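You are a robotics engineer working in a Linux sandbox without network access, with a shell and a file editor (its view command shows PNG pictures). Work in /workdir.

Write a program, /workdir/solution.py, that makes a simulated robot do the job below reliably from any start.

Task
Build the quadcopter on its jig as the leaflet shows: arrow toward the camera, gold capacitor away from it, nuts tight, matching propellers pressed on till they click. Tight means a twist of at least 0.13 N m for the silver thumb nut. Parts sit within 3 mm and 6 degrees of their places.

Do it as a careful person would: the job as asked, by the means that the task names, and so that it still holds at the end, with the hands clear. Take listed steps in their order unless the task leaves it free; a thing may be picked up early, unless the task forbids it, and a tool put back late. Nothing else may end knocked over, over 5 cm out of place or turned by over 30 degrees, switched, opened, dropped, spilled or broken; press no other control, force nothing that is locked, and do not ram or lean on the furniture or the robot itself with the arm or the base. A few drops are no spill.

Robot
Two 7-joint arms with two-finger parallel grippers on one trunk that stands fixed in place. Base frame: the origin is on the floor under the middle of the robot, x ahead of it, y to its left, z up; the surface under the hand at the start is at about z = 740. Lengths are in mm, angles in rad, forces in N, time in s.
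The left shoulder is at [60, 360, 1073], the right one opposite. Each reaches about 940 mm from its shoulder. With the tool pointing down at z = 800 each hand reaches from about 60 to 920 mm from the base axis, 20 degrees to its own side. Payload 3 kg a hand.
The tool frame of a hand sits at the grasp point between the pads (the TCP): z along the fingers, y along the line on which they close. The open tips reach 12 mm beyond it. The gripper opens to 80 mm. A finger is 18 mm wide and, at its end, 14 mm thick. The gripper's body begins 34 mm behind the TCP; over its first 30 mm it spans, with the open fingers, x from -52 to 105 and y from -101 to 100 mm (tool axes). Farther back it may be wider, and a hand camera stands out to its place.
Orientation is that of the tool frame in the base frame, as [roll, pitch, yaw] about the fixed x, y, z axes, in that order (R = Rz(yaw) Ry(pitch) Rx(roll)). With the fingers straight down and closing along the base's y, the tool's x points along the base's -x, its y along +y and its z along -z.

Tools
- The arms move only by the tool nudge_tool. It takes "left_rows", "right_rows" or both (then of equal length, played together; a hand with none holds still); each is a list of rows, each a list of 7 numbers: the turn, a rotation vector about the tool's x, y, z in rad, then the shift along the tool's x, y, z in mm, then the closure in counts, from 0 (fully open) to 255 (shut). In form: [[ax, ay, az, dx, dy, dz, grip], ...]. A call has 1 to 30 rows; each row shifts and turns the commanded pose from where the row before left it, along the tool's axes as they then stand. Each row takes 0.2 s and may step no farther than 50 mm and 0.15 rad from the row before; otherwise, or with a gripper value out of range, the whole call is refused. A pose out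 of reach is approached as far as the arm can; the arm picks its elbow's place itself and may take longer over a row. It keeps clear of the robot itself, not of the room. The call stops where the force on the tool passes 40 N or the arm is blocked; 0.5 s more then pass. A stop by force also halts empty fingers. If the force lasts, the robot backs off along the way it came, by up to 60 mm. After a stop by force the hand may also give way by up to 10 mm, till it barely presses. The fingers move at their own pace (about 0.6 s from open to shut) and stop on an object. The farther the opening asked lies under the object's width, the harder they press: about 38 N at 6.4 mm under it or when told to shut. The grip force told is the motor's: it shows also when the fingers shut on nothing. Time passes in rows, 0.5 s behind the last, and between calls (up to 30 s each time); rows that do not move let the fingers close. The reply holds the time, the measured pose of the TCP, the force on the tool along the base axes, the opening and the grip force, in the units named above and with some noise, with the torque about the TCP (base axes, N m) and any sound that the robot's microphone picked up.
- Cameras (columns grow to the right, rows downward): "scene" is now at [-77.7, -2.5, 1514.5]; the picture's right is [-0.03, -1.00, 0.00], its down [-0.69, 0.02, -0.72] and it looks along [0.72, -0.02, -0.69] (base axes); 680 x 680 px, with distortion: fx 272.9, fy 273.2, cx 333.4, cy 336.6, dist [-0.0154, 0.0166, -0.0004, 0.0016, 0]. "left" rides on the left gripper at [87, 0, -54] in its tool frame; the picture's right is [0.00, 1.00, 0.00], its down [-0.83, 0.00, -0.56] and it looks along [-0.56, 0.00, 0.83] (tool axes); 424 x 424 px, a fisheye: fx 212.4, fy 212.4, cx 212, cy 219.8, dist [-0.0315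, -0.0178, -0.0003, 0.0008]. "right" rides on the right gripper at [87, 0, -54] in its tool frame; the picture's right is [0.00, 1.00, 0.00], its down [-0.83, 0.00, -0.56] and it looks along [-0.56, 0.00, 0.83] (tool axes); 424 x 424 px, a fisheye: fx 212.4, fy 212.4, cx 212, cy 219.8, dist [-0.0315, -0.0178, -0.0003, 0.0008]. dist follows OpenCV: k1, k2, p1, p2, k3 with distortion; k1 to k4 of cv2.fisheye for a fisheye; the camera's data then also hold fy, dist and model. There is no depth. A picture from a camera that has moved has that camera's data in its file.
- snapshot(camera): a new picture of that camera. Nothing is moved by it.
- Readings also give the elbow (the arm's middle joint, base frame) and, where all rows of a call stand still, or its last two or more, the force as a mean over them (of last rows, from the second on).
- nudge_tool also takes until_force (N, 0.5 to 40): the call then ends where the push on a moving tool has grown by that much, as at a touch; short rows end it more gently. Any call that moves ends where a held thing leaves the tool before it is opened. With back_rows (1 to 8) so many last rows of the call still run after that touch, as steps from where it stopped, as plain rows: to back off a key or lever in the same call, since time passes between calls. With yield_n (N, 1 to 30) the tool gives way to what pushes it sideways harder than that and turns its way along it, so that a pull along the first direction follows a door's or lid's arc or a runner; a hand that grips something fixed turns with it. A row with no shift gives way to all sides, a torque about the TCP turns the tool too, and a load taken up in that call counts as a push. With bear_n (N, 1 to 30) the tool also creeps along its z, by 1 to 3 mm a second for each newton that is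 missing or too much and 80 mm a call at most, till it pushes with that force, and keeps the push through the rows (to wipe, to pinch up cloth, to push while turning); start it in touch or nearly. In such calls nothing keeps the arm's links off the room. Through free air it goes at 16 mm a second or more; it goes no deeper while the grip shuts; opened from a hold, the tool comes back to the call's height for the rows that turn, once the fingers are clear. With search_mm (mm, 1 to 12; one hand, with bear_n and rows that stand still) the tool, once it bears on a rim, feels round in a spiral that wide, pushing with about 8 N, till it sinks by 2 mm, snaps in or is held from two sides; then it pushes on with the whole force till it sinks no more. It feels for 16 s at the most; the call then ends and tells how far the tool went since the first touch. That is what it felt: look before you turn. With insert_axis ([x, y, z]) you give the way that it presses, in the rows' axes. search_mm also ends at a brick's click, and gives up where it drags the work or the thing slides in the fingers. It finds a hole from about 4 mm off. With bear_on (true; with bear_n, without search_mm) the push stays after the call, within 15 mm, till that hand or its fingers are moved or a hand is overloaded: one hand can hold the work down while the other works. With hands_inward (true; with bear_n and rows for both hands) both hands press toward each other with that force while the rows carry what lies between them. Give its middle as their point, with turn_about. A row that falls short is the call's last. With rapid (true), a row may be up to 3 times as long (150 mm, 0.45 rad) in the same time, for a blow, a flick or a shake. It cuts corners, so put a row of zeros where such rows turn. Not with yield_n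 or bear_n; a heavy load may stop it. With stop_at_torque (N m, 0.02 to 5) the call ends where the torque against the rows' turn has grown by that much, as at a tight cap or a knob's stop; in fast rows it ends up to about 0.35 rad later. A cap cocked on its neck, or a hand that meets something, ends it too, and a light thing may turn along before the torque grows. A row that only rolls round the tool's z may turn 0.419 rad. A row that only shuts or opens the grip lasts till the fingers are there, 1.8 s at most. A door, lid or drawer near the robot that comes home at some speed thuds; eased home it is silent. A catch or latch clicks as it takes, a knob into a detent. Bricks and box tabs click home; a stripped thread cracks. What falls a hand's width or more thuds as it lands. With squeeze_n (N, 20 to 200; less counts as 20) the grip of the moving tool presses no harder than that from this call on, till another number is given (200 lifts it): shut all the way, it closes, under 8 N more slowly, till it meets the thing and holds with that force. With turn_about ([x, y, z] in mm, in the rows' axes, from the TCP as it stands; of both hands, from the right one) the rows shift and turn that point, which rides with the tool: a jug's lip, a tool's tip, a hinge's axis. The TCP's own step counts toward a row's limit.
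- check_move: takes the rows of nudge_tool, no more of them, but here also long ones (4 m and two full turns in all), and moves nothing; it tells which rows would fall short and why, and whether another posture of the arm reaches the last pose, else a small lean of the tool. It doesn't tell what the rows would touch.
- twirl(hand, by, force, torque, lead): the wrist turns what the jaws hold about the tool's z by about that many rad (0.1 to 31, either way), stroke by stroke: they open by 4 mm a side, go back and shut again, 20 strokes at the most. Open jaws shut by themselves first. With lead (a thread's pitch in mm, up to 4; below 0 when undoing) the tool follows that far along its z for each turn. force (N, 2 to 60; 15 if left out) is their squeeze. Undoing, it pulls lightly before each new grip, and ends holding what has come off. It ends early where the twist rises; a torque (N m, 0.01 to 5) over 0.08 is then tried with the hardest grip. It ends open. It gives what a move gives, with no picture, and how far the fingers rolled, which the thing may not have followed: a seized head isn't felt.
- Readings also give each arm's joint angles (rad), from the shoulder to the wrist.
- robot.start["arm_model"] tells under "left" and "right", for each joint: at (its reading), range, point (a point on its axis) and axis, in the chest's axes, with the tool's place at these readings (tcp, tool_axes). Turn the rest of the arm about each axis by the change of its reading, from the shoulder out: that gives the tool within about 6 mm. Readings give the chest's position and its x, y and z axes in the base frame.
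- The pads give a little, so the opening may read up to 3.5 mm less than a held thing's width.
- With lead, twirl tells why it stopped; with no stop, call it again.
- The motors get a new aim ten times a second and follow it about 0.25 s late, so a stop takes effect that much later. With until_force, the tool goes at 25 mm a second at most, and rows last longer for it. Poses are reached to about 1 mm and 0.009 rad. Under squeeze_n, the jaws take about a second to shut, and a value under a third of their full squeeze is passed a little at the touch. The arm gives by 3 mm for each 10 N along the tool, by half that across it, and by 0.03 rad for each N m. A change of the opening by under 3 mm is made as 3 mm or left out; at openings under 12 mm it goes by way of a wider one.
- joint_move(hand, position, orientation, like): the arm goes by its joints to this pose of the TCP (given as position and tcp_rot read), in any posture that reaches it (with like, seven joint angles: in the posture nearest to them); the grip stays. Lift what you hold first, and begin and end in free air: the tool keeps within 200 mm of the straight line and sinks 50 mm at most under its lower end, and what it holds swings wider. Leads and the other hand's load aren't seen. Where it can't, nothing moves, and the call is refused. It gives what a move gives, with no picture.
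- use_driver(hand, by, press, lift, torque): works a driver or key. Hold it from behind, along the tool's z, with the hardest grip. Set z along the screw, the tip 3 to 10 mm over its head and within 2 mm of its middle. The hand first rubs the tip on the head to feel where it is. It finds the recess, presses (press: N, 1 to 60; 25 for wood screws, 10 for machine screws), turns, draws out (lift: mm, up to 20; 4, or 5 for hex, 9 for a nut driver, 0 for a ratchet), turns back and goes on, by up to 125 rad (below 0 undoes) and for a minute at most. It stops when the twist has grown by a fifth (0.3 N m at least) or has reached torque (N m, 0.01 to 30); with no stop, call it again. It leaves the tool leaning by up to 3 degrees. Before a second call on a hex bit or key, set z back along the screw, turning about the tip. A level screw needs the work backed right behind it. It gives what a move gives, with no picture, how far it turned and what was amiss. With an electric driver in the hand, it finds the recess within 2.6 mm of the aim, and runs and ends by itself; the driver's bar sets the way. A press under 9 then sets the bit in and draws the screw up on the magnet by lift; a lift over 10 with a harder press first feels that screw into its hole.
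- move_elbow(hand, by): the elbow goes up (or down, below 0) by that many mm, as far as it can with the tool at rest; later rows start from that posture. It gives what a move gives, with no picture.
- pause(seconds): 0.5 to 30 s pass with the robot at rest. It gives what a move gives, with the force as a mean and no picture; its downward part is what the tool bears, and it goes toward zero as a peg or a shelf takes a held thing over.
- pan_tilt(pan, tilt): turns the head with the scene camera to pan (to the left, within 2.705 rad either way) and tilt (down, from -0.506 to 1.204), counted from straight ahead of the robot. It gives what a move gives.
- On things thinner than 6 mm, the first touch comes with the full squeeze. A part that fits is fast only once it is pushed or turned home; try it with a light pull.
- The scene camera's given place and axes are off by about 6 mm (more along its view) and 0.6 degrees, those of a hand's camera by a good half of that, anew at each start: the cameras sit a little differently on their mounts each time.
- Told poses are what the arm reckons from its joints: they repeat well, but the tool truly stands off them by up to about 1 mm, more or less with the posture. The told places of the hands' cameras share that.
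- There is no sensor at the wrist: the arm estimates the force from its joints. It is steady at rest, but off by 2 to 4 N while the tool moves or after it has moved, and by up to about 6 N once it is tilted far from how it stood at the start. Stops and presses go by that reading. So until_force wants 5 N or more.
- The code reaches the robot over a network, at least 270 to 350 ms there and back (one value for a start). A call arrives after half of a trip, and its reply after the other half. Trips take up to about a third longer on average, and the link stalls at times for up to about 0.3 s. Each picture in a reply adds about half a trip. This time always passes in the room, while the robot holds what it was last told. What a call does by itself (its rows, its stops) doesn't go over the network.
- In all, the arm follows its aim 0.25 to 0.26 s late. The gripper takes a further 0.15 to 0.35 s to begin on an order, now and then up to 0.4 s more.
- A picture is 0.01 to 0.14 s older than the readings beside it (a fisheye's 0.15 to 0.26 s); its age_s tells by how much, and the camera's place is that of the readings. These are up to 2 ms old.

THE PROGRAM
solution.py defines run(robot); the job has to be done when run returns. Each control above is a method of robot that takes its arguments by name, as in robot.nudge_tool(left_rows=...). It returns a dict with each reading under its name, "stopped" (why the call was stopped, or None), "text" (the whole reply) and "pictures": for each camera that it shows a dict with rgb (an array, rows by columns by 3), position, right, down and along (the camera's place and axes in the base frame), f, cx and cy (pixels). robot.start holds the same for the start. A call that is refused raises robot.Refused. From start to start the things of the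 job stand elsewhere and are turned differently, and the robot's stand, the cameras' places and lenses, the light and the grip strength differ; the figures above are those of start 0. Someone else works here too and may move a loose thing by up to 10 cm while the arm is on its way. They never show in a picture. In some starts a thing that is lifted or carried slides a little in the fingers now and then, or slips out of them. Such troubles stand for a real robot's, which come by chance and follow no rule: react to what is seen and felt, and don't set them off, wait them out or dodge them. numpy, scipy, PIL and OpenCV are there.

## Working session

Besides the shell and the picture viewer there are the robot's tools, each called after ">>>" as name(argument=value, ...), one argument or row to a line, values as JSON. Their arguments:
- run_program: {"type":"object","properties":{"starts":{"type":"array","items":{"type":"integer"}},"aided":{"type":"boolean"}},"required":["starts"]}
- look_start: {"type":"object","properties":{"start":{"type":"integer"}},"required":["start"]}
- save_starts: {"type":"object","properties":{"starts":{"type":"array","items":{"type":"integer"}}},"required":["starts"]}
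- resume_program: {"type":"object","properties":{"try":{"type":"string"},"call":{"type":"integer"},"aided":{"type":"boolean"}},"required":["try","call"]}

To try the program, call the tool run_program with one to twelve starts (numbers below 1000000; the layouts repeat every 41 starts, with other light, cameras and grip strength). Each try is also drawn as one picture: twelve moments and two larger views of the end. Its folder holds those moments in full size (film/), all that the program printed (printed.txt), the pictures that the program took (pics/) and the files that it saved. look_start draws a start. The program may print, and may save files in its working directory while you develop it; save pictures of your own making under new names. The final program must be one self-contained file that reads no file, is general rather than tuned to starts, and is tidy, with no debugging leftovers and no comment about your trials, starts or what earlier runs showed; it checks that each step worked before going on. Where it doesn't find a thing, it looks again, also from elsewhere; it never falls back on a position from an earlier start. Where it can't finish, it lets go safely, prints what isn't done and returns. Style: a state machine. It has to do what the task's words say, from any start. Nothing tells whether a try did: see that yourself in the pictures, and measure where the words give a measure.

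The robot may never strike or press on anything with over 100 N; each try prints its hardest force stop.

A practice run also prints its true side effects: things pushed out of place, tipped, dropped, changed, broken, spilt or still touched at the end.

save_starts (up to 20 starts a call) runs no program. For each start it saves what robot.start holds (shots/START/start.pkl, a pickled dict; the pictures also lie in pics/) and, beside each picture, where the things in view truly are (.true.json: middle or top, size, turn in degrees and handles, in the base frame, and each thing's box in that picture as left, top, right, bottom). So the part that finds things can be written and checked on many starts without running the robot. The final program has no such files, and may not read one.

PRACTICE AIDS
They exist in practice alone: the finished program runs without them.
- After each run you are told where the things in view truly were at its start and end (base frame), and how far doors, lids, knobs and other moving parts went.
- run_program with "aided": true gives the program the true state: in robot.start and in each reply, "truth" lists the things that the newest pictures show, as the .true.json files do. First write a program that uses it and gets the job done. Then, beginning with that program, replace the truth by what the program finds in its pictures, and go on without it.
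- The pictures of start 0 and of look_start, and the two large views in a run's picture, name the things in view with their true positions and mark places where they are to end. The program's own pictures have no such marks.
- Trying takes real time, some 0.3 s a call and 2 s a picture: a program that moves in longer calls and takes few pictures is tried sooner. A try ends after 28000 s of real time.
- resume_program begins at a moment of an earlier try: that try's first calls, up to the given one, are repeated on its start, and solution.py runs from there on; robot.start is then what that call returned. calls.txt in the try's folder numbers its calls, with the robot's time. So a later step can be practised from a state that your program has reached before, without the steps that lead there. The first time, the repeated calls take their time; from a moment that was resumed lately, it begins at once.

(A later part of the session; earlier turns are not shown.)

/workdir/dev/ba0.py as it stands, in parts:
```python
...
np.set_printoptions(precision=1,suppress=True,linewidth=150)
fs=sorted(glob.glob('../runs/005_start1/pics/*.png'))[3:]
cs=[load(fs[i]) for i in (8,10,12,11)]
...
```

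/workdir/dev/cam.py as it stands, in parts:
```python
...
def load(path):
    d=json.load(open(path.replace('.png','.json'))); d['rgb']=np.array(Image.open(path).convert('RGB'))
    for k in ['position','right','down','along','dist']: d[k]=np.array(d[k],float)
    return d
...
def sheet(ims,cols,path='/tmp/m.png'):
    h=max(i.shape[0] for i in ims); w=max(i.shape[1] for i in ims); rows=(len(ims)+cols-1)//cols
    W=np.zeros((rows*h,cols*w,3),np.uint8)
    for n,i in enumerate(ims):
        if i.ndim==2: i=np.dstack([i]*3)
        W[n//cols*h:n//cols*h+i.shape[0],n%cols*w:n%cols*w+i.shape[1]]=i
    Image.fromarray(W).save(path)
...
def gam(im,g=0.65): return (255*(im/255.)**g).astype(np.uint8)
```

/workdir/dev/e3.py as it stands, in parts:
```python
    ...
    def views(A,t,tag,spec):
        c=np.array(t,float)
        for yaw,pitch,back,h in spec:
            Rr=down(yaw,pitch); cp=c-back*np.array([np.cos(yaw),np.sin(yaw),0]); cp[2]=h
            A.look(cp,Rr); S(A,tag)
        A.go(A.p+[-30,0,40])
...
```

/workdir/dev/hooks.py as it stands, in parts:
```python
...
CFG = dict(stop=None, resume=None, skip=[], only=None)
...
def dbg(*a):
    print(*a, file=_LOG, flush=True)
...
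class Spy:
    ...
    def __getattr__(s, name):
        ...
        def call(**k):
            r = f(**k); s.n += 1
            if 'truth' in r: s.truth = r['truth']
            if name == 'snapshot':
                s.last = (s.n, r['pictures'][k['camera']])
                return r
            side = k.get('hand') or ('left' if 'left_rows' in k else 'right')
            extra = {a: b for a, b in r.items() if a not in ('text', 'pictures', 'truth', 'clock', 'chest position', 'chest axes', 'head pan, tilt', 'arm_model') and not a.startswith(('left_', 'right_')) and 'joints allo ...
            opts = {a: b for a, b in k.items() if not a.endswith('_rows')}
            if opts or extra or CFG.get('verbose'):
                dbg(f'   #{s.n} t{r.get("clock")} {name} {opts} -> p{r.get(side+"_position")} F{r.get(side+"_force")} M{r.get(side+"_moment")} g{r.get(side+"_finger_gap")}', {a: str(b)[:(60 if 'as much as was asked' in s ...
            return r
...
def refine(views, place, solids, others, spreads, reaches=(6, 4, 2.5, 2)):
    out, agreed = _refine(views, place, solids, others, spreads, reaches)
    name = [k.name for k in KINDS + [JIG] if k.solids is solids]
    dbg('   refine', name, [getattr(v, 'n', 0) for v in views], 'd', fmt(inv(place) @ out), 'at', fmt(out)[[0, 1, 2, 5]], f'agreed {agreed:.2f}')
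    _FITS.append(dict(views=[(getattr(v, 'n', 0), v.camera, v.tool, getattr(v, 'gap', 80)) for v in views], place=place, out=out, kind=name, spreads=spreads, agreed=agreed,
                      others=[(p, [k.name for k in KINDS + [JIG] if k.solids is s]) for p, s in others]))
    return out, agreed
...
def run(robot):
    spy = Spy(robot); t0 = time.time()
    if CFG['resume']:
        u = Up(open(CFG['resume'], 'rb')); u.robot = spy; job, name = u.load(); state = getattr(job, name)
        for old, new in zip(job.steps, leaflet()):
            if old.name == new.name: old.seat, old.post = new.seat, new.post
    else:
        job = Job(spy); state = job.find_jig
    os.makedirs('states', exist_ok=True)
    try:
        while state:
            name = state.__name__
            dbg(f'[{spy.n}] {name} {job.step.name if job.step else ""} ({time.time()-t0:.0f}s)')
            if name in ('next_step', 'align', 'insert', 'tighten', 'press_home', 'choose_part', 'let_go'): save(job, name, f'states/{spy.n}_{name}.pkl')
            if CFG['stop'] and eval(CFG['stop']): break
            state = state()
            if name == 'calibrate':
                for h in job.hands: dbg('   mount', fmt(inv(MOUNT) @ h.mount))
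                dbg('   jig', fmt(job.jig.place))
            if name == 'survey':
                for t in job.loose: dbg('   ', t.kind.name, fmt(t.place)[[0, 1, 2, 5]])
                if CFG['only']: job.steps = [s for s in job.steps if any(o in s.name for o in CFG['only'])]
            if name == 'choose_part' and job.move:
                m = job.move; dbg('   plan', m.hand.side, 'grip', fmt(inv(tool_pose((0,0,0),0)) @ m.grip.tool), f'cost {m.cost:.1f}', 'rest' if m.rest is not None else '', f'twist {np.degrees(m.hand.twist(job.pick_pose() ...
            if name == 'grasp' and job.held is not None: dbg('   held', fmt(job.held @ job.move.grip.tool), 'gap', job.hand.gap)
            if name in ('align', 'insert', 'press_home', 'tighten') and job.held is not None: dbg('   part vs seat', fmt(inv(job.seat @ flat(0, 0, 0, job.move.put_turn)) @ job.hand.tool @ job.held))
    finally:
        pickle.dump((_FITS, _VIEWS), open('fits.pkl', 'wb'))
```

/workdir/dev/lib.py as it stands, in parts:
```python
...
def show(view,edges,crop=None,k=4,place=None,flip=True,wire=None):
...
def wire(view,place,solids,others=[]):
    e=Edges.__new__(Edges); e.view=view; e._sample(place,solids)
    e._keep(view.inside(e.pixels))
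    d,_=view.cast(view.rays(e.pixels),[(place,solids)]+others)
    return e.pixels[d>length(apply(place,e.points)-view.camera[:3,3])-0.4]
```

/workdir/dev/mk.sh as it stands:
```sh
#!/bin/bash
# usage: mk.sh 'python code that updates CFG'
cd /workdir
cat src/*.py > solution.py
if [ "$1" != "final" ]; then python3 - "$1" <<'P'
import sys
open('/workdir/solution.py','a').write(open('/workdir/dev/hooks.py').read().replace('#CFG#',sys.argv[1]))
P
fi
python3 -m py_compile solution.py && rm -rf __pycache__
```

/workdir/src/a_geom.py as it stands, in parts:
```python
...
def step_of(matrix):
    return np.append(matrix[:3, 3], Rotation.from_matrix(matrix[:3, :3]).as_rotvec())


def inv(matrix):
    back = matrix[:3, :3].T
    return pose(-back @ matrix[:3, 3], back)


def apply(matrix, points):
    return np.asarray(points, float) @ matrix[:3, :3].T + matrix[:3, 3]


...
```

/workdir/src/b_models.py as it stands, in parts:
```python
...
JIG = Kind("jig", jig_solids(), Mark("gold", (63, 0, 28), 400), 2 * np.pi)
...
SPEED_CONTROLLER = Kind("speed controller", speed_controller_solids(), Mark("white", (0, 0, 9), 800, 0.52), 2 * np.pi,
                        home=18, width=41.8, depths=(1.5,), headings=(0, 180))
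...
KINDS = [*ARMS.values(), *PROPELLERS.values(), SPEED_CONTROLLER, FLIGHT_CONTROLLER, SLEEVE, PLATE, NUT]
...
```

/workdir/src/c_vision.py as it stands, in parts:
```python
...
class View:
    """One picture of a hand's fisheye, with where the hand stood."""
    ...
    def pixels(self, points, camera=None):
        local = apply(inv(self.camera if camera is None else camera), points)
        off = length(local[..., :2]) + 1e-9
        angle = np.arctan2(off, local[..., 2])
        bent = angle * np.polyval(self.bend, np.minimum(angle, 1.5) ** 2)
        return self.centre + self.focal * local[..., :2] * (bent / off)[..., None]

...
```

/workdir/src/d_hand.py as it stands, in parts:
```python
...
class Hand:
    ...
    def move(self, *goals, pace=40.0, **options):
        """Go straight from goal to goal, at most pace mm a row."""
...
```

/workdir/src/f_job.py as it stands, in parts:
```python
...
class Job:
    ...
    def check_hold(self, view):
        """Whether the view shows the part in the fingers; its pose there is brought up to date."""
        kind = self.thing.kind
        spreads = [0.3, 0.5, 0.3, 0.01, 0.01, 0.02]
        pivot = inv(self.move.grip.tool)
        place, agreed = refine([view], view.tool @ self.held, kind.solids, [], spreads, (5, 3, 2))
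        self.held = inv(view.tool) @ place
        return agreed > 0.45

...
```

View /workdir/runs/010_start8/film.png

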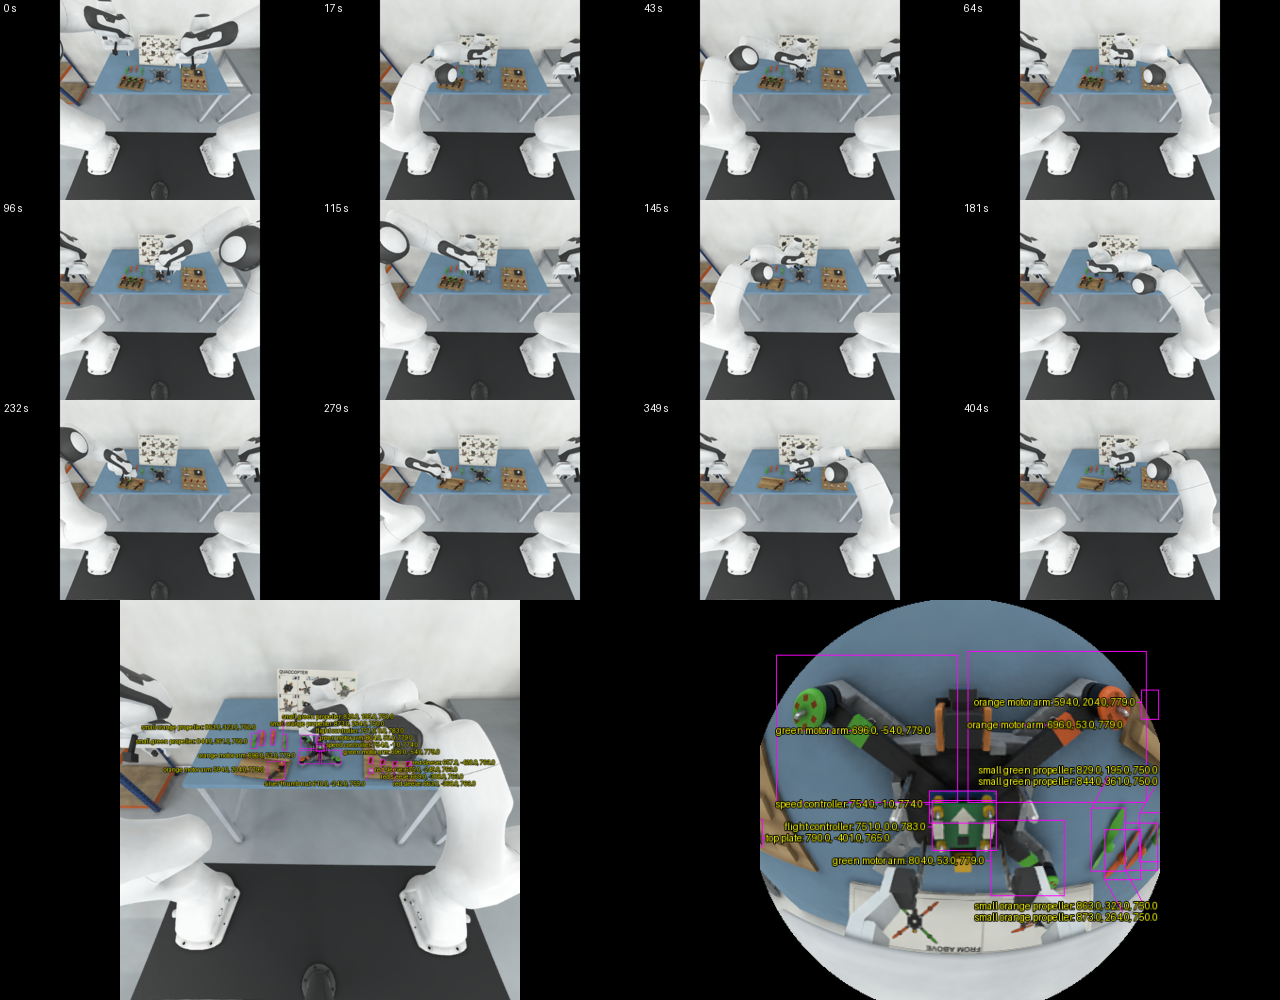

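```bash
cd /workdir; cat > dev/fits.py <<'E'
from lib import *
import os
def kind_of(n): return [k for k in KINDS+[JIG] if k.name==n][0]
def fmt(m):
    v = step_of(m); return np.r_[v[:3], np.degrees(v[3:])]
class Run:
    def __init__(s,d):
        s.d=d if os.path.isdir(d) else glob.glob(f'/workdir/runs/{d}*')[0]
        s.fits,s.views=pickle.load(open(s.d+'/fits.pkl','rb'))
        s.pics=sorted(p for p in glob.glob(s.d+'/pics/*.png') if not os.path.basename(p).startswith('000'))
        s.pics.sort(key=lambda p:int(os.path.basename(p).split('_')[0]))
    def view(s,n,fixed=()):
        i=[v[0] for v in s.views].index(n); _,side,gap,mount=s.views[i][:4]
        v=View(load(s.pics[i]),gap,mount,fixed); v.gap=gap; v.side=side; return v
    def fit(s,n,name=None):
        return [f for f in s.fits if n in [v[0] for v in f['views']] and (name is None or name in f['kind'][0])]
def over(v,place,kind,k=4,others=[],pad=14):
    w=wire(v,place,kind.solids,[v.hand]+others)
    P=v.pixels(apply(place,kind.frame)); lo=np.maximum(P.min(0)-pad,0).astype(int); hi=np.minimum(P.max(0)+pad,423).astype(int)
    return show(v,[],crop=(lo[0],lo[1],hi[0],hi[1]),k=k,wire=w)
E
cd dev; export OMP_NUM_THREADS=1; python3 - <<'E'
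from fits import *
r=Run('010'); print(len(r.pics),len(r.views))
v=r.view(165); f=r.fit(165,'speed')[0]
ims=[over(v,f['place'],SPEED_CONTROLLER)]
p,a=refine([v],f['place'],SPEED_CONTROLLER.solids,[],[4,.3,4,.003,.1,.003],(10,7,5,3,2)); print(fmt(inv(f['place'])@p),a)
ims.append(over(v,p,SPEED_CONTROLLER))
v=r.view(94); ims.append(gam(np.clip(v.rgb*190,0,255))[::-1,::-1])
for n in (109,111): 
    v=r.view(n); ims.append(gam(np.clip(v.rgb*190,0,255))[::-1,::-1])
sheet(ims,3)
E
```

```text
43 43
[-0.98  0.05 -2.69  0.07  2.52 -0.11] 0.7065217391304348
```

View /tmp/m.png

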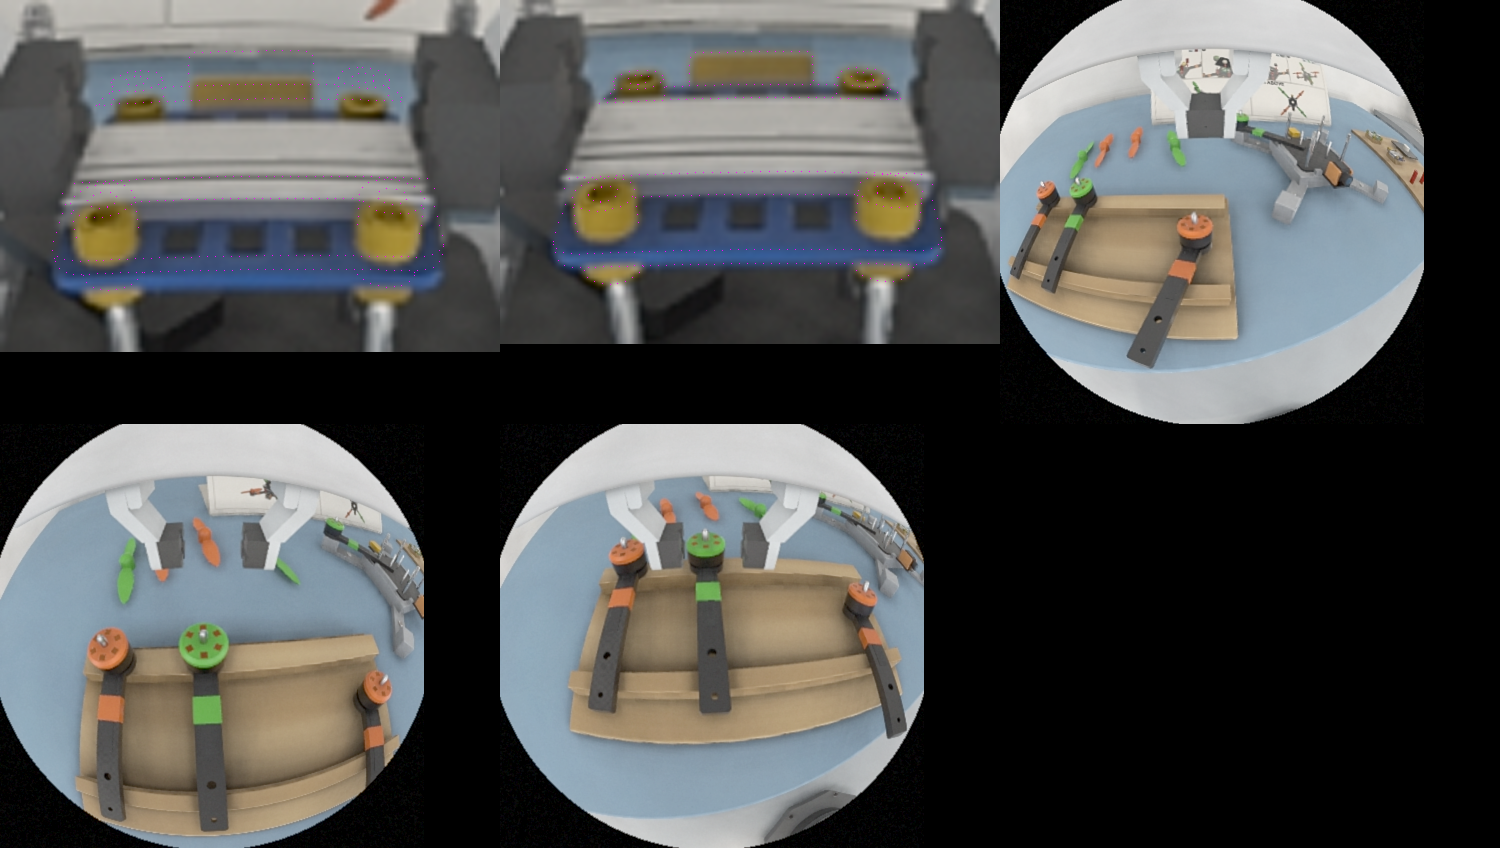

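```bash
cd /workdir; python3 - <<'E'
p='src/f_job.py'; s=open(p).read()
s=s.replace("""        spreads = [0.3, 0.5, 0.3, 0.01, 0.01, 0.02]
        pivot = inv(self.move.grip.tool)
        place, agreed = refine([view], view.tool @ self.held, kind.solids, [], spreads, (5, 3, 2))
""","""        spreads = [0.3, 0.5, 0.3, 0.01, 0.01, 0.02]
        place, agreed = refine([view], view.tool @ self.held, kind.solids, [], spreads, (5, 3, 2))
        if agreed < 0.5:
            place, agreed = refine([view], view.tool @ self.held, kind.solids, [], [3, .5, 3, .05, .05, .02], (10, 7, 5, 3, 2))
""")
open(p,'w').write(s)
p='dev/hooks.py'; s=open(p).read()
s=s.replace("""            if CFG['stop'] and eval(CFG['stop']): break
""","""            if CFG['stop'] and eval(CFG['stop']): break
""")
s=s.replace("""            extra = {a: b for a, b in r.items() if a not in""","""            if name == 'twirl' or 'sound' in r['text'] or 'click' in r['text']: dbg('   TEXT', ' | '.join(l for l in r['text'].splitlines() if not l.startswith(('left_', 'right_', 'chest', 'head', 'clock')))[:900])
            extra = {a: b for a, b in r.items() if a not in""")
open(p,'w').write(s)
E
dev/mk.sh "CFG.update(stop=\"name=='align' and job.hand.gap<3\")"
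```

```text
(no output)
```

>>> run_program(
  starts=[1,5],
)

```text
start 1: the program ran to its end; ended at 1611 s after 554 calls; force stops 0; side effects: none; picture: runs/011_start1/film.png
truly, at the start (base frame, mm): orange motor arm middle [650.0, 333.0, 778.0], turned 1.0 degrees; green motor arm middle [651.0, 273.0, 778.0], turned 1.0 degrees; orange motor arm middle [653.0, 153.0, 778.0], turned 1.0 degrees; green motor arm middle [652.0, 213.0, 778.0], turned 1.0 degrees; speed controller middle [789.0, -164.0, 763.0], turned -80.0 degrees; flight controller middle [874.0, -149.0, 763.0], turned -80.0 degrees; top plate middle [856.0, -279.0, 765.0], turned -80.0 degrees; red sleeve middle [704.0, -164.0, 763.0], turned -80.0 degrees; red sleeve middle [714.0, -223.0, 763.0], turned -80.0 degrees; red sleeve middle [725.0, -282.0, 763.0], turned -80.0 degrees; red sleeve middle [735.0, -341.0, 763.0], turned -80.0 degrees; small orange propeller middle [876.0, 341.0, 750.0], turned -14.0 degrees; small green propeller middle [874.0, 433.0, 750.0], turned 34.0 degrees; small orange propeller middle [809.0, 270.0, 750.0], turned -4.0 degrees; small green propeller middle [828.0, 189.0, 750.0], turned 22.0 degrees; silver thumb nut middle [640.0, -175.0, 755.0], turned -170.0 degrees
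truly, at the end (base frame, mm): orange motor arm middle [697.0, 54.0, 780.0], turned 135.0 degrees; green motor arm middle [697.0, -54.0, 780.0], turned -134.0 degrees; orange motor arm middle [804.0, -53.0, 780.0], turned -44.0 degrees; green motor arm middle [805.0, 53.0, 780.0], turned 43.0 degrees; speed controller middle [754.0, 0.0, 774.0], turned -90.0 degrees; flight controller middle [750.0, 0.0, 783.0], turned -90.0 degrees; top plate middle [751.0, 0.0, 806.0], turned -90.0 degrees; red sleeve middle [782.0, -32.0, 784.0], turned -94.0 degrees; red sleeve middle [718.0, -32.0, 784.0], turned -63.0 degrees; red sleeve middle [718.0, 32.0, 784.0], turned -79.0 degrees; small orange propeller middle [663.0, 88.0, 798.0], turned -45.0 degrees; small green propeller middle [663.0, -90.0, 798.0], turned 45.0 degrees; small orange propeller middle [840.0, -86.0, 798.0], turned -45.0 degrees; small green propeller middle [840.0, 87.0, 798.0], turned 46.0 degrees; silver thumb nut middle [782.0, 32.0, 809.0], turned -156.0 degrees; silver thumb nut middle [782.0, -32.0, 809.0], turned 148.0 degrees
near right nut: the part lies differently than it seemed
near right nut: the part isn't where it was seen
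The quadcopter is built.

start 5: the program ran to its end; ended at 1989 s after 726 calls; force stops 0; side effects: none; picture: runs/011_start5/film.png
truly, at the start (base frame, mm): orange motor arm middle [638.0, 448.0, 778.0], turned -2.0 degrees; green motor arm middle [635.0, 388.0, 778.0], turned -2.0 degrees; orange motor arm middle [630.0, 269.0, 778.0], turned -2.0 degrees; green motor arm middle [633.0, 329.0, 778.0], turned -2.0 degrees; speed controller middle [815.0, -273.0, 763.0], turned -93.0 degrees; flight controller middle [901.0, -278.0, 763.0], turned -93.0 degrees; top plate middle [855.0, -401.0, 765.0], turned -93.0 degrees; red sleeve middle [732.0, -254.0, 763.0], turned -93.0 degrees; red sleeve middle [729.0, -314.0, 763.0], turned -93.0 degrees; red sleeve middle [726.0, -374.0, 763.0], turned -93.0 degrees; red sleeve middle [723.0, -434.0, 763.0], turned -93.0 degrees; small orange propeller middle [895.0, 349.0, 750.0], turned 1.0 degrees; small green propeller middle [807.0, 434.0, 750.0], turned 29.0 degrees; small orange propeller middle [910.0, 161.0, 750.0], turned 16.0 degrees; small green propeller middle [756.0, 152.0, 750.0], turned -29.0 degrees; silver thumb nut middle [667.0, -251.0, 755.0], turned 177.0 degrees
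truly, at the end (base frame, mm): orange motor arm middle [697.0, 54.0, 780.0], turned 134.0 degrees; green motor arm middle [696.0, -54.0, 780.0], turned -135.0 degrees; orange motor arm middle [804.0, -53.0, 780.0], turned -44.0 degrees; green motor arm middle [805.0, 53.0, 780.0], turned 43.0 degrees; speed controller middle [754.0, 0.0, 774.0], turned -90.0 degrees; top plate middle [750.0, 0.0, 806.0], turned -90.0 degrees; red sleeve middle [782.0, 32.0, 784.0], turned -82.0 degrees; red sleeve middle [782.0, -32.0, 784.0], turned -70.0 degrees; red sleeve middle [718.0, -32.0, 784.0], turned -78.0 degrees; red sleeve middle [718.0, 32.0, 784.0], turned -93.0 degrees; small orange propeller middle [840.0, -87.0, 798.0], turned -45.0 degrees; small green propeller middle [662.0, -89.0, 798.0], turned 45.0 degrees; small orange propeller middle [910.0, 161.0, 750.0], turned 16.0 degrees; small green propeller middle [840.0, 86.0, 797.0], turned 45.0 degrees; silver thumb nut middle [782.0, 32.0, 809.0], turned 162.0 degrees; silver thumb nut middle [782.0, -32.0, 809.0], turned 147.0 degrees
near left propeller: no way to take the part where it lies
near left propeller: no way to take the part where it lies
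near left propeller: no way to take the part where it lies
near left propeller: no way to take the part where it lies
near left propeller: no way to take the part where it lies
near left propeller: no way to take the part where it lies
Not done: near left propeller
```

```bash
cd /workdir; grep -n -A200 'choose_part far left sleeve' runs/011_start1/log.txt | cut -c1-330 | grep -v "^.*next_step" | awk 'NR<=24 || (NR>=70 && NR<=112)'
```

```text
156:[189] choose_part far left sleeve (288s)
157-   plan right grip [  1.66   0.   -27.61   0.   -12.     0.  ] cost 4.7  twist 2 spare 164
158-[189] measure_part far left sleeve (289s)
159-   refine ['red sleeve'] [191, 193] d [-1.85 -0.58  3.26  0.    0.    0.  ] at [ 703.72 -163.89  747.07    0.  ] agreed 0.83
160-[193] grasp far left sleeve (295s)
161-   #195 t371.4 nudge_tool {'until_force': 7.0} -> p[702.4, -163.8, 788.3] F[-1.0, 0.4, 1.9] M[-0.18, -0.08, 0.09] g24.1 {}
162-   #196 t373.4 nudge_tool {'until_force': 7.0} -> p[702.0, -163.6, 774.4] F[-0.4, 1.4, 2.0] M[-0.19, -0.02, 0.29] g24.1 {}
163-   held [-0.33  0.01 -0.12 -0.   -0.03 -0.12] gap 11.2
164-[199] carry far left sleeve (304s)
165-[201] align far left sleeve (310s)
166-   refine ['red sleeve'] [202] d [ 0.14  0.01  0.3  -0.03  0.16 -0.02] at [782.03  32.04 817.27  29.94] agreed 0.75
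167-   refine ['jig'] [202] d [-0.17 -0.26  0.29 -0.01  0.01  0.07] at [749.69  -0.51 740.95   0.12] agreed 0.73
168-   part vs seat [-0.35 -0.08 48.94  0.15  0.15 -0.15]
169-[206] insert far left sleeve (317s)
170-   #207 t393.5 nudge_tool {'until_force': 7.0} -> p[780.3, 30.7, 798.6] F[-0.9, 1.6, 1.8] M[-0.47, -0.01, 0.05] g11.2 {}
171-   #208 t395.1 nudge_tool {'until_force': 7.0} -> p[780.1, 30.4, 795.4] F[-1.4, 0.6, 4.8] M[-0.32, -0.07, 0.03] g11.2 {}
172-   part vs seat [ 0.25 -0.15 -0.66  0.15  0.04 -0.15]
173-[208] let_go far left sleeve (330s)
174-   refine ['red sleeve'] [211] d [-0.27  0.52 -0.11 -0.08 -0.04 -0.03] at [781.36  32.09 768.83   0.09] agreed 0.77
176-[211] choose_part far right sleeve (337s)
177-   plan right grip [  0.56   0.   -26.6    0.    -4.     0.  ] cost 3.2  twist -3 spare 145
178-[211] measure_part far right sleeve (337s)
179-   refine ['red sleeve'] [215, 217] d [-0.48 -0.89 -1.25 -0.   -0.    0.  ] at [ 713.65 -223.36  747.39    0.  ] agreed 0.88
180-[217] grasp far right sleeve (345s)
228-   part vs seat [ 0.1  -0.27 47.93  0.01  0.25 -0.09]
229-[267] insert near left sleeve (477s)
230-   #268 t498.7 nudge_tool {'until_force': 7.0} -> p[717.2, 31.7, 798.7] F[-0.7, 0.7, 0.4] M[-0.14, 0.07, -0.03] g11.0 {}
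231-   #269 t500.3 nudge_tool {'until_force': 7.0} -> p[717.5, 31.8, 794.6] F[-1.1, 0.0, 3.1] M[-0.32, 0.08, 0.03] g11.0 {}
232-   part vs seat [ 0.79  0.05 -0.57  0.01  0.25 -0.09]
233-[269] let_go near left sleeve (489s)
234-   refine ['red sleeve'] [272] d [-0.02  0.1   0.31 -0.11 -0.   -0.01] at [717.28  31.81 769.13   0.08] agreed 0.55
236-[272] choose_part top plate (496s)
237-   plan right grip [  1.11   0.   -17.94   0.    -8.     0.  ] cost 3.3  twist -1 spare 30
238-[272] measure_part top plate (496s)
239-   refine ['top plate'] [277, 279] d [ 1.5   0.2  -1.41 -0.    0.    3.05] at [ 855.12 -279.23  757.25   10.05] agreed 0.90
240-[279] grasp top plate (505s)
241-   #281 t516.2 nudge_tool {'until_force': 7.0} -> p[853.6, -280.3, 789.3] F[0.1, 1.2, 1.7] M[-0.1, 0.13, 0.12] g37.0 {}
242-   #282 t518.2 nudge_tool {'until_force': 7.0} -> p[854.1, -280.0, 775.2] F[0.4, 0.6, 1.9] M[-0.36, 0.0, 0.14] g37.0 {}
243-   held [-0.21  0.06 -0.06  0.16 -0.04 -0.33] gap 21.9
244-[284] carry top plate (511s)
245-[286] align top plate (516s)
246-   refine ['top plate'] [287] d [ 0.44 -0.13  0.14 -0.17  0.07 -0.12] at [749.52  -0.34 817.22  -0.29] agreed 0.88
247-   refine ['jig'] [287] d [-0.46 -0.23 -0.19 -0.04 -0.01  0.05] at [749.4   -0.48 740.48   0.1 ] agreed 0.78
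248-   part vs seat [ 0.29 -0.48 18.42 -0.24  0.02  0.13]
249-[288] insert top plate (518s)
250-   #289 t531.6 nudge_tool {'until_force': 7.0} -> p[748.0, -0.1, 816.3] F[0.0, 1.1, 2.8] M[-0.12, -0.19, 0.06] g21.9 {}
251-   part vs seat [ 0.38  0.27  0.12 -0.13  0.02  0.14]
252-[289] let_go top plate (525s)
253-   refine ['top plate'] [292] d [-0.38 -0.64  0.37  0.09  0.26  0.28] at [749.01  -1.08 798.85   0.38] agreed 0.98
255-[292] choose_part far left nut (537s)
256-   plan left grip [ -0.    0.  -17.5   0.    0.    0. ] cost 5.9  twist -2 spare 13
257-[292] measure_part far left nut (538s)
258-   refine ['thumb nut'] [299, 301] d [-0.29 -1.08 -0.6   0.    0.   -0.  ] at [ 639.91 -174.91  746.74   -0.  ] agreed 1.00
259-[301] grasp far left nut (553s)
260-   #303 t556.6 nudge_tool {'until_force': 7.0} -> p[639.4, -175.7, 778.2] F[1.9, -2.6, 1.7] M[0.34, 0.2, -0.04] g31.2 {}
261-   #304 t558.7 nudge_tool {'until_force': 7.0} -> p[640.2, -174.9, 764.4] F[0.8, -1.7, 1.6] M[0.34, 0.05, -0.05] g31.2 {}
262-   held [ 0.06  0.06  0.06  0.21 -0.    0.22] gap 18.1
263-[306] carry far left nut (559s)
264-[310] align far left nut (566s)
265-   refine ['thumb nut'] [311] d [ 0.28 -0.02  0.42  0.09  0.2  -0.03] at [782.66  32.59 817.4    0.1 ] agreed 1.00
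266-   refine ['jig'] [311] d [-0.05  0.26 -0.29 -0.04  0.    0.03] at [749.81   0.01 740.38   0.08] agreed 0.86
267-   part vs seat [ 0.35  0.4  15.51  0.01  0.2  -0.06]
268-[312] insert far left nut (568s)
269-   #313 t573.7 nudge_tool {'until_force': 7.0} -> p[781.6, 32.3, 822.8] F[3.3, -2.2, 1.8] M[0.2, 0.23, -0.09] g18.1 {'stopped': 'stopped in row 12 (left hand): the force on the tool changed', 'stopped in row 12 (left hand)': 'the force on the tool changed by as much as was asked; the c'}
270-   part vs seat [ 0.06  0.21  3.81  0.01  0.2  -0.06]
271-[313] tighten far left nut (576s)
272-   TEXT fingers rolled: 19.722 | strokes: 7
```

```bash
cd /workdir; tail -1 runs/011_start1/log.txt; tail -1 runs/011_start5/log.txt; ls -la --time-style=full-iso runs/011_start*/log.txt runs/011_start*/solution.py| cut -c30-; sed -n '271,420p' runs/011_start1/log.txt | grep -v -E "next_step|carry|grasp|measure_part|held " | sed -e "s/{'stopped': 'stopped in row \([0-9]*\).*/STOP\1/" | cut -c1-250 | head -75
```

```text
[550] finish  (2450s)
[723] finish near left propeller (2749s)
8 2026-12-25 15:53:56.680093266 +0000 runs/011_start1/log.txt
8 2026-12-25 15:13:06.274070260 +0000 runs/011_start1/solution.py
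3 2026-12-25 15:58:53.745759819 +0000 runs/011_start5/log.txt
8 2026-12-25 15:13:04.496213739 +0000 runs/011_start5/solution.py
[313] tighten far left nut (576s)
   TEXT fingers rolled: 19.722 | strokes: 7
   #314 t636.8 twirl {'hand': 'left', 'by': 31, 'force': 15, 'torque': 0.2, 'lead': 0.8} -> p[782.0, 32.1, 821.0] F[2.5, -1.6, 0.8] M[0.33, 0.35, 0.07] g29.3 {'fingers rolled': '19.722', 'strokes': '7'}
   TEXT fingers rolled: 15.533 | strokes: 6
   #315 t696.8 twirl {'hand': 'left', 'by': 31, 'force': 15, 'torque': 0.2, 'lead': 0.8} -> p[781.3, 32.4, 819.9] F[2.2, -2.3, 1.2] M[0.51, 0.3, -0.13] g29.1 {'fingers rolled': '15.533', 'strokes': '6'}
   TEXT fingers rolled: 2.356 | strokes: 4 | stopped: the twist at the wrist rose to the torque asked for
   #316 t729.3 twirl {'hand': 'left', 'by': 31, 'force': 15, 'torque': 0.2, 'lead': 0.8} -> p[782.1, 32.5, 820.2] F[2.2, -3.6, -1.2] M[0.53, 0.15, 0.03] g28.9 {'stopped': 'the twist at the wrist rose to the torque asked for', 'fingers rolled': '2.356
   part vs seat [   0.14    0.1     1.21   -0.07   -0.51 -143.42]
[316] let_go far left nut (992s)
   refine ['thumb nut'] [319] d [ 0.04  0.09 -1.12  0.07 -0.08  0.02] at [781.8   32.18 800.73   0.11] agreed 1.00
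[319] choose_part far right nut (995s)
   plan right grip [ -0.    0.  -17.5   0.    0.    0. ] cost 3.6  twist -3 spare 194
   refine ['thumb nut'] [326, 328] d [-0.87 -0.51  3.42 -0.    0.   -0.  ] at [ 649.54 -234.62  746.9    -0.  ] agreed 1.00
   #330 t753.2 nudge_tool {'until_force': 7.0} -> p[649.8, -234.2, 778.2] F[0.2, 0.5, 0.4] M[-0.34, 0.11, 0.01] g31.0 {}
   #331 t755.2 nudge_tool {'until_force': 7.0} -> p[649.9, -234.5, 764.0] F[0.5, 1.0, 0.8] M[-0.18, -0.01, 0.01] g31.0 {}
[334] align far right nut (1015s)
   refine ['thumb nut'] [335] d [ 0.49 -0.09  0.78  0.    0.23  0.02] at [781.64 -32.2  818.14  -0.04] agreed 1.00
   refine ['jig'] [335] d [-0.72 -0.59 -0.06  0.04 -0.02  0.03] at [749.14  -0.83 740.6    0.08] agreed 0.71
   part vs seat [ 0.    0.38 15.29  0.03  0.19 -0.14]
[336] insert far right nut (1017s)
   #337 t766.5 nudge_tool {'until_force': 7.0} -> p[781.5, -32.6, 822.6] F[1.0, 0.4, 0.5] M[-0.06, 0.15, 0.09] g18.1 STOP12
   part vs seat [ 0.75  0.15  3.99 -0.04 -0.32 -0.14]
[337] tighten far right nut (1024s)
   TEXT fingers rolled: 17.104 | strokes: 6
   #338 t827.6 twirl {'hand': 'right', 'by': 31, 'force': 15, 'torque': 0.2, 'lead': 0.8} -> p[782.3, -33.1, 820.5] F[0.2, -0.5, -0.8] M[-0.04, -0.02, 0.21] g29.3 {'fingers rolled': '17.104', 'strokes': '6'}
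   TEXT fingers rolled: 15.708 | strokes: 6
   #339 t887.7 twirl {'hand': 'right', 'by': 31, 'force': 15, 'torque': 0.2, 'lead': 0.8} -> p[781.6, -32.6, 818.8] F[-0.1, -0.4, -0.8] M[-0.17, -0.04, -0.01] g29.1 {'fingers rolled': '15.708', 'strokes': '6'}
   TEXT fingers rolled: 7.749 | strokes: 5 | stopped: the twist at the wrist rose to the torque asked for
   #340 t936.7 twirl {'hand': 'right', 'by': 31, 'force': 15, 'torque': 0.2, 'lead': 0.8} -> p[781.6, -32.8, 818.4] F[0.3, -0.1, 0.6] M[-0.24, -0.02, 0.13] g28.9 {'stopped': 'the twist at the wrist rose to the torque asked for', 'fingers rolled': '7.
   part vs seat [ 0.67 -0.04 -0.21 -0.19  0.36 12.31]
[340] let_go far right nut (1394s)
   refine ['thumb nut'] [343] d [-0.02  0.05 -0.53  0.01  0.05 -0.01] at [781.14 -32.78 801.56   0.07] agreed 1.00
[343] choose_part near right nut (1398s)
   plan right grip [ -0.    0.  -17.5   0.    0.    0. ] cost 1.6  twist 7 spare 194
   refine ['thumb nut'] [346, 348] d [ 0.52 -0.58 -1.36  0.   -0.    0.  ] at [ 657.75 -293.09  756.99    0.  ] agreed 0.73
[348] choose_part near right nut (1405s)
   plan right grip [ -0.    0.  -17.5   0.    0.    0. ] cost 0.9  twist 6 spare 197
[354] choose_part near right nut (1411s)
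   plan right grip [ -0.    0.  -17.5   0.    0.    0. ] cost 1.6  twist 6 spare 145
   refine ['thumb nut'] [356, 358] d [ 0.44  0.17 -0.86 -0.    0.   -0.  ] at [ 709.91 -291.71  747.8    -0.  ] agreed 0.98
   #360 t963.1 nudge_tool {'until_force': 7.0} -> p[710.5, -291.9, 779.9] F[-0.1, -0.3, 1.6] M[-0.17, 0.16, 0.15] g31.7 {}
   #361 t965.1 nudge_tool {'until_force': 7.0} -> p[710.4, -292.1, 765.3] F[1.4, 0.1, 0.0] M[-0.1, 0.09, 0.07] g31.7 {}
[365] align near right nut (1430s)
   refine ['thumb nut'] [366] d [ 0.1   0.08  0.13 -0.02  0.08  0.  ] at [717.49 -32.12 816.98  29.79] agreed 0.70
   refine ['jig'] [366] d [-0.66 -0.35 -0.12 -0.   -0.01 -0.  ] at [749.19  -0.59 740.55   0.05] agreed 0.77
   part vs seat [ 0.15  0.08 14.89 -0.01  0.26 -0.25]
[367] insert near right nut (1433s)
   #368 t977.5 nudge_tool {'until_force': 7.0} -> p[717.9, -32.6, 823.9] F[1.2, -1.1, 0.9] M[-0.1, 0.45, 0.12] g17.9 STOP11
   part vs seat [ 0.17 -0.28  4.49 -0.01  0.26 -0.25]
[368] tighten near right nut (1443s)
   TEXT fingers rolled: 17.802 | strokes: 7
   #369 t1039.0 twirl {'hand': 'right', 'by': 31, 'force': 15, 'torque': 0.2, 'lead': 0.8} -> p[718.7, -33.3, 821.7] F[1.1, -0.7, 0.5] M[0.03, 0.19, 0.15] g29.1 {'fingers rolled': '17.802', 'strokes': '7'}
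   TEXT fingers rolled: 15.708 | strokes: 6
   #370 t1099.7 twirl {'hand': 'right', 'by': 31, 'force': 15, 'torque': 0.2, 'lead': 0.8} -> p[718.4, -34.0, 820.8] F[0.6, -0.7, -0.3] M[0.1, 0.16, 0.14] g29.1 {'fingers rolled': '15.708', 'strokes': '6'}
   TEXT fingers rolled: 5.009 | strokes: 4 | stopped: the twist at the wrist rose to the torque asked for
   #371 t1136.3 twirl {'hand': 'right', 'by': 31, 'force': 15, 'torque': 0.2, 'lead': 0.8} -> p[718.9, -33.1, 820.7] F[0.0, -1.6, 0.4] M[0.13, 0.11, 0.02] g28.7 {'stopped': 'the twist at the wrist rose to the torque asked for', 'fingers rolled': '5.0
   part vs seat [  1.11  -0.74   1.29   0.61   0.25 -59.45]
[371] let_go near right nut (1757s)
   refine ['thumb nut'] [374] d [ 0.04  0.21 -0.45 -0.06 -0.   -0.03] at [717.25 -32.41 801.59   0.02] agreed 0.91
[374] choose_part near left nut (1761s)
   plan right grip [ -0.    0.  -17.5   0.    0.    0. ] cost 2.0  twist 1 spare 187
   refine ['thumb nut'] [379, 381] d [-1.16 -0.77  3.44  0.    0.    0.  ] at [ 670.34 -352.71  746.85    0.  ] agreed 0.96
   #383 t1152.3 nudge_tool {'until_force': 7.0} -> p[670.4, -352.4, 778.0] F[0.8, -0.4, 1.7] M[0.09, -0.01, 0.02] g31.7 {}
   #384 t1154.3 nudge_tool {'until_force': 7.0} -> p[670.7, -352.3, 764.5] F[0.8, 0.0, 1.4] M[-0.08, 0.13, 0.02] g31.7 {}
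[390] align near left nut (1785s)
   refine ['thumb nut'] [391] d [ 0.37 -0.15  0.57 -0.04  0.19 -0.01] at [716.97  31.87 817.18  -0.14] agreed 1.00
   refine ['jig'] [391] d [-0.53 -0.24  0.05  0.01 -0.01  0.04] at [749.32  -0.48 740.72   0.09] agreed 0.74
   part vs seat [ 0.23  0.21 14.61  0.24 -0.09 -0.21]
[392] insert near left nut (1788s)
   #393 t1169.4 nudge_tool {'until_force': 7.0} -> p[717.6, 31.4, 823.1] F[0.7, 0.1, 1.7] M[-0.35, 0.0, -0.05] g17.9 STOP12
   part vs seat [ 0.53 -0.14  4.01  0.07 -0.09 -0.34]
[393] tighten near left nut (1796s)
   TEXT fingers rolled: 17.104 | strokes: 6
   #394 t1229.8 twirl {'hand': 'right', 'by': 31, 'force': 15, 'torque': 0.2, 'lead': 0.8} -> p[718.2, 30.3, 822.2] F[1.0, -1.1, 0.0] M[-0.1, 0.3, 0.18] g29.1 {'fingers rolled': '17.104', 'strokes': '6'}
   TEXT fingers rolled: 15.708 | strokes: 6
```

```bash
cd /workdir; grep -A400 'choose_part far left propeller' runs/011_start1/log.txt | grep -v -E "next_step|carry|grasp|measure_part|held |choose" | grep -v "7.0} -> p\[[0-9.]*, [-0-9.]*, 7[4-7]" | sed -e "s/{'stopped': 'stopped in row \([0-9]*\)[^}]*the c'/STOP\1/" | cut -c1-250 | head -80; grep -h -i -o "sound[^|]*" runs/011_*/log.txt | sort | uniq -c
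```

```text
   plan left grip [  2.04   0.83 -17.02   3.07 -15.8   21.86] cost 9.2  twist 13 spare 61
   refine ['green propeller'] [406, 408] d [-2.46  1.04  2.29  0.    0.    1.06] at [828.57 189.47 739.34  22.06] agreed 0.98
[416] align far left propeller (2211s)
   refine ['green propeller'] [417] d [-0.03 -0.1   0.1  -0.27 -0.24 -0.7 ] at [838.18  87.99 800.44  44.23] agreed 0.67
   refine ['green motor arm'] [417] d [-0.35 -0.68 -0.04  0.   -0.01 -0.01] at [838.88  87.06 762.68  45.04] agreed 0.39
   part vs seat [-0.36  0.2  14.15 -0.01  0.11 -0.05]
[418] insert far left propeller (2213s)
   #419 t1376.5 nudge_tool {'until_force': 7.0} -> p[837.0, 86.3, 812.8] F[1.8, -1.6, 2.6] M[0.26, 0.29, 0.01] g15.8 STOP7}
   part vs seat [-0.36  0.07  8.85 -0.01  0.11 -0.05]
[419] press_home far left propeller (2217s)
   #420 t1380.3 nudge_tool {'until_force': 25} -> p[838.6, 86.0, 804.7] F[-0.9, 0.6, 9.6] M[0.03, 0.2, -0.03] g15.8 {}
   part vs seat [ 0.6  -1.4   0.76 -0.44 -0.03 -0.04]
[420] let_go far left propeller (2230s)
   refine ['green propeller'] [423] d [-0.22 -0.62  0.73 -0.17  0.32  0.69] at [839.15  86.48 787.41  45.72] agreed 0.84
   plan left grip [ -0.   0. -15.   0.   0.   0.] cost 10.5 rest twist 1 spare 45
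   refine ['orange propeller'] [428, 430] d [ 1.62  0.44 -1.54 -0.    0.    1.65] at [809.06 270.03 739.12  -4.35] agreed 1.00
[435] set_down far right propeller (2254s)
   refine ['orange propeller'] [440] d [-0.02 -0.19  0.19 -0.05 -0.31 -0.25] at [605.46  29.11 754.01  -0.23] agreed 0.96
   plan right grip [  2.04  -0.83 -17.02  -3.07 -15.8  -21.86] cost 8.0  twist 16 spare 173
   refine ['orange propeller'] [450, 452] d [ 0.88  0.85 -2.23 -0.   -0.    0.45] at [606.12  29.28 738.52   0.5 ] agreed 0.80
[463] align far right propeller (2295s)
   refine ['orange propeller'] [464] d [ 0.03  0.18  0.33  0.22 -0.15  0.98] at [838.03 -88.3  801.47 -43.77] agreed 0.63
   refine ['orange motor arm'] [464] d [-0.27  1.14  0.04 -0.01 -0.01  0.01] at [838.88 -87.45 762.68 -44.82] agreed 0.52
   part vs seat [ 0.3  -0.25 13.57  0.33 -0.01 -0.03]
[465] insert far right propeller (2297s)
   #466 t1457.3 nudge_tool {'until_force': 7.0} -> p[837.3, -87.1, 803.2] F[0.1, 0.5, 5.0] M[-0.22, 0.19, 0.32] g15.6 {}
   part vs seat [ 0.41  0.06  0.27  0.43  0.03 -0.  ]
[466] press_home far right propeller (2303s)
   #467 t1459.3 nudge_tool {'until_force': 25} -> p[838.6, -86.6, 803.4] F[-3.2, -1.3, 12.4] M[-0.03, 0.02, 0.27] g15.6 {}
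   part vs seat [ 0.99  1.31  0.46  0.33 -0.01  0.08]
[467] let_go far right propeller (2309s)
   refine ['orange propeller'] [470] d [-0.2   0.41  1.26  0.14  0.21 -0.87] at [838.99 -86.98 787.94 -45.69] agreed 0.84
   plan right grip [  2.04  -0.83 -17.02  -3.07 -15.8  -21.86] cost 8.0  twist 48 spare 17
[470] search near right propeller (2315s)
   plan left grip [  1.66   0.   -16.61   0.   -12.     0.  ] cost 6.4  twist 32 spare 18
   refine ['green propeller'] [515, 517] d [-2.63  1.02  2.28 -0.    0.    0.01] at [873.82 432.85 738.73  34.01] agreed 0.98
[525] align near right propeller (2380s)
   refine ['green propeller'] [526] d [ 0.05  0.18  0.16  0.08 -0.18  0.31] at [663.15 -88.61 800.62  45.86] agreed 0.88
   refine ['green motor arm'] [526] d [ 0.1   0.22 -0.05 -0.    0.   -0.  ] at [ 662.85  -88.97  762.23 -134.65] agreed 0.76
   part vs seat [ 0.13 -0.1  14.45  0.04 -0.16 -0.04]
[527] insert near right propeller (2382s)
   #528 t1564.7 nudge_tool {'until_force': 7.0} -> p[661.9, -90.7, 803.4] F[-1.2, -0.6, 4.5] M[0.24, 0.02, 0.05] g16.1 {}
   part vs seat [-0.51 -0.39  1.05 -0.   -0.22 -0.05]
[528] press_home near right propeller (2388s)
   #529 t1566.8 nudge_tool {'until_force': 25} -> p[662.1, -91.0, 803.2] F[-4.2, 0.9, 14.9] M[0.3, 0.11, 0.07] g16.1 {}
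   part vs seat [-0.59 -0.76  0.85 -0.07 -0.22 -0.01]
[529] let_go near right propeller (2398s)
   refine ['green propeller'] [532] d [ 0.05  1.04  1.34 -0.41  0.29 -0.04] at [ 663.61  -89.66  787.58 -134.69] agreed 0.83
   plan left grip [  1.66   0.   -16.61   0.   -12.     0.  ] cost 4.9  twist -13 spare 24
   refine ['orange propeller'] [534, 536] d [-3.44  0.59 -2.56  0.    0.   -0.93] at [876.66 340.76 738.9  166.07] agreed 0.98
[542] align near left propeller (2424s)
   refine ['orange propeller'] [543] d [-0.17 -0.29  0.15 -0.05 -0.29 -0.36] at [661.68  87.86 800.62 -45.03] agreed 0.90
   refine ['orange motor arm'] [543] d [ 0.1  -0.58 -0.05  0.    0.    0.  ] at [662.26  88.57 762.41 135.02] agreed 0.68
   part vs seat [-0.05  0.3  14.62  0.03  0.22 -0.14]
[545] insert near left propeller (2427s)
   #546 t1597.2 nudge_tool {'until_force': 7.0} -> p[661.8, 89.3, 803.8] F[2.0, -0.3, 1.3] M[0.16, 0.13, 0.01] g16.1 STOP11}
   part vs seat [ 0.44 -0.18  1.13  0.03 -0.13 -0.14]
[546] press_home near left propeller (2435s)
   #547 t1599.4 nudge_tool {'until_force': 25} -> p[661.9, 89.1, 803.6] F[-0.4, 0.1, 11.4] M[0.24, 0.14, 0.06] g16.1 {}
   part vs seat [ 0.68 -0.21  0.93  0.14 -0.24 -0.12]
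[547] let_go near left propeller (2443s)
   refine ['orange propeller'] [550] d [ 0.03 -0.21  1.62  0.12  0.19  0.24] at [662.47  88.7  788.03 135.25] agreed 0.85
[550] finish  (2450s)
```

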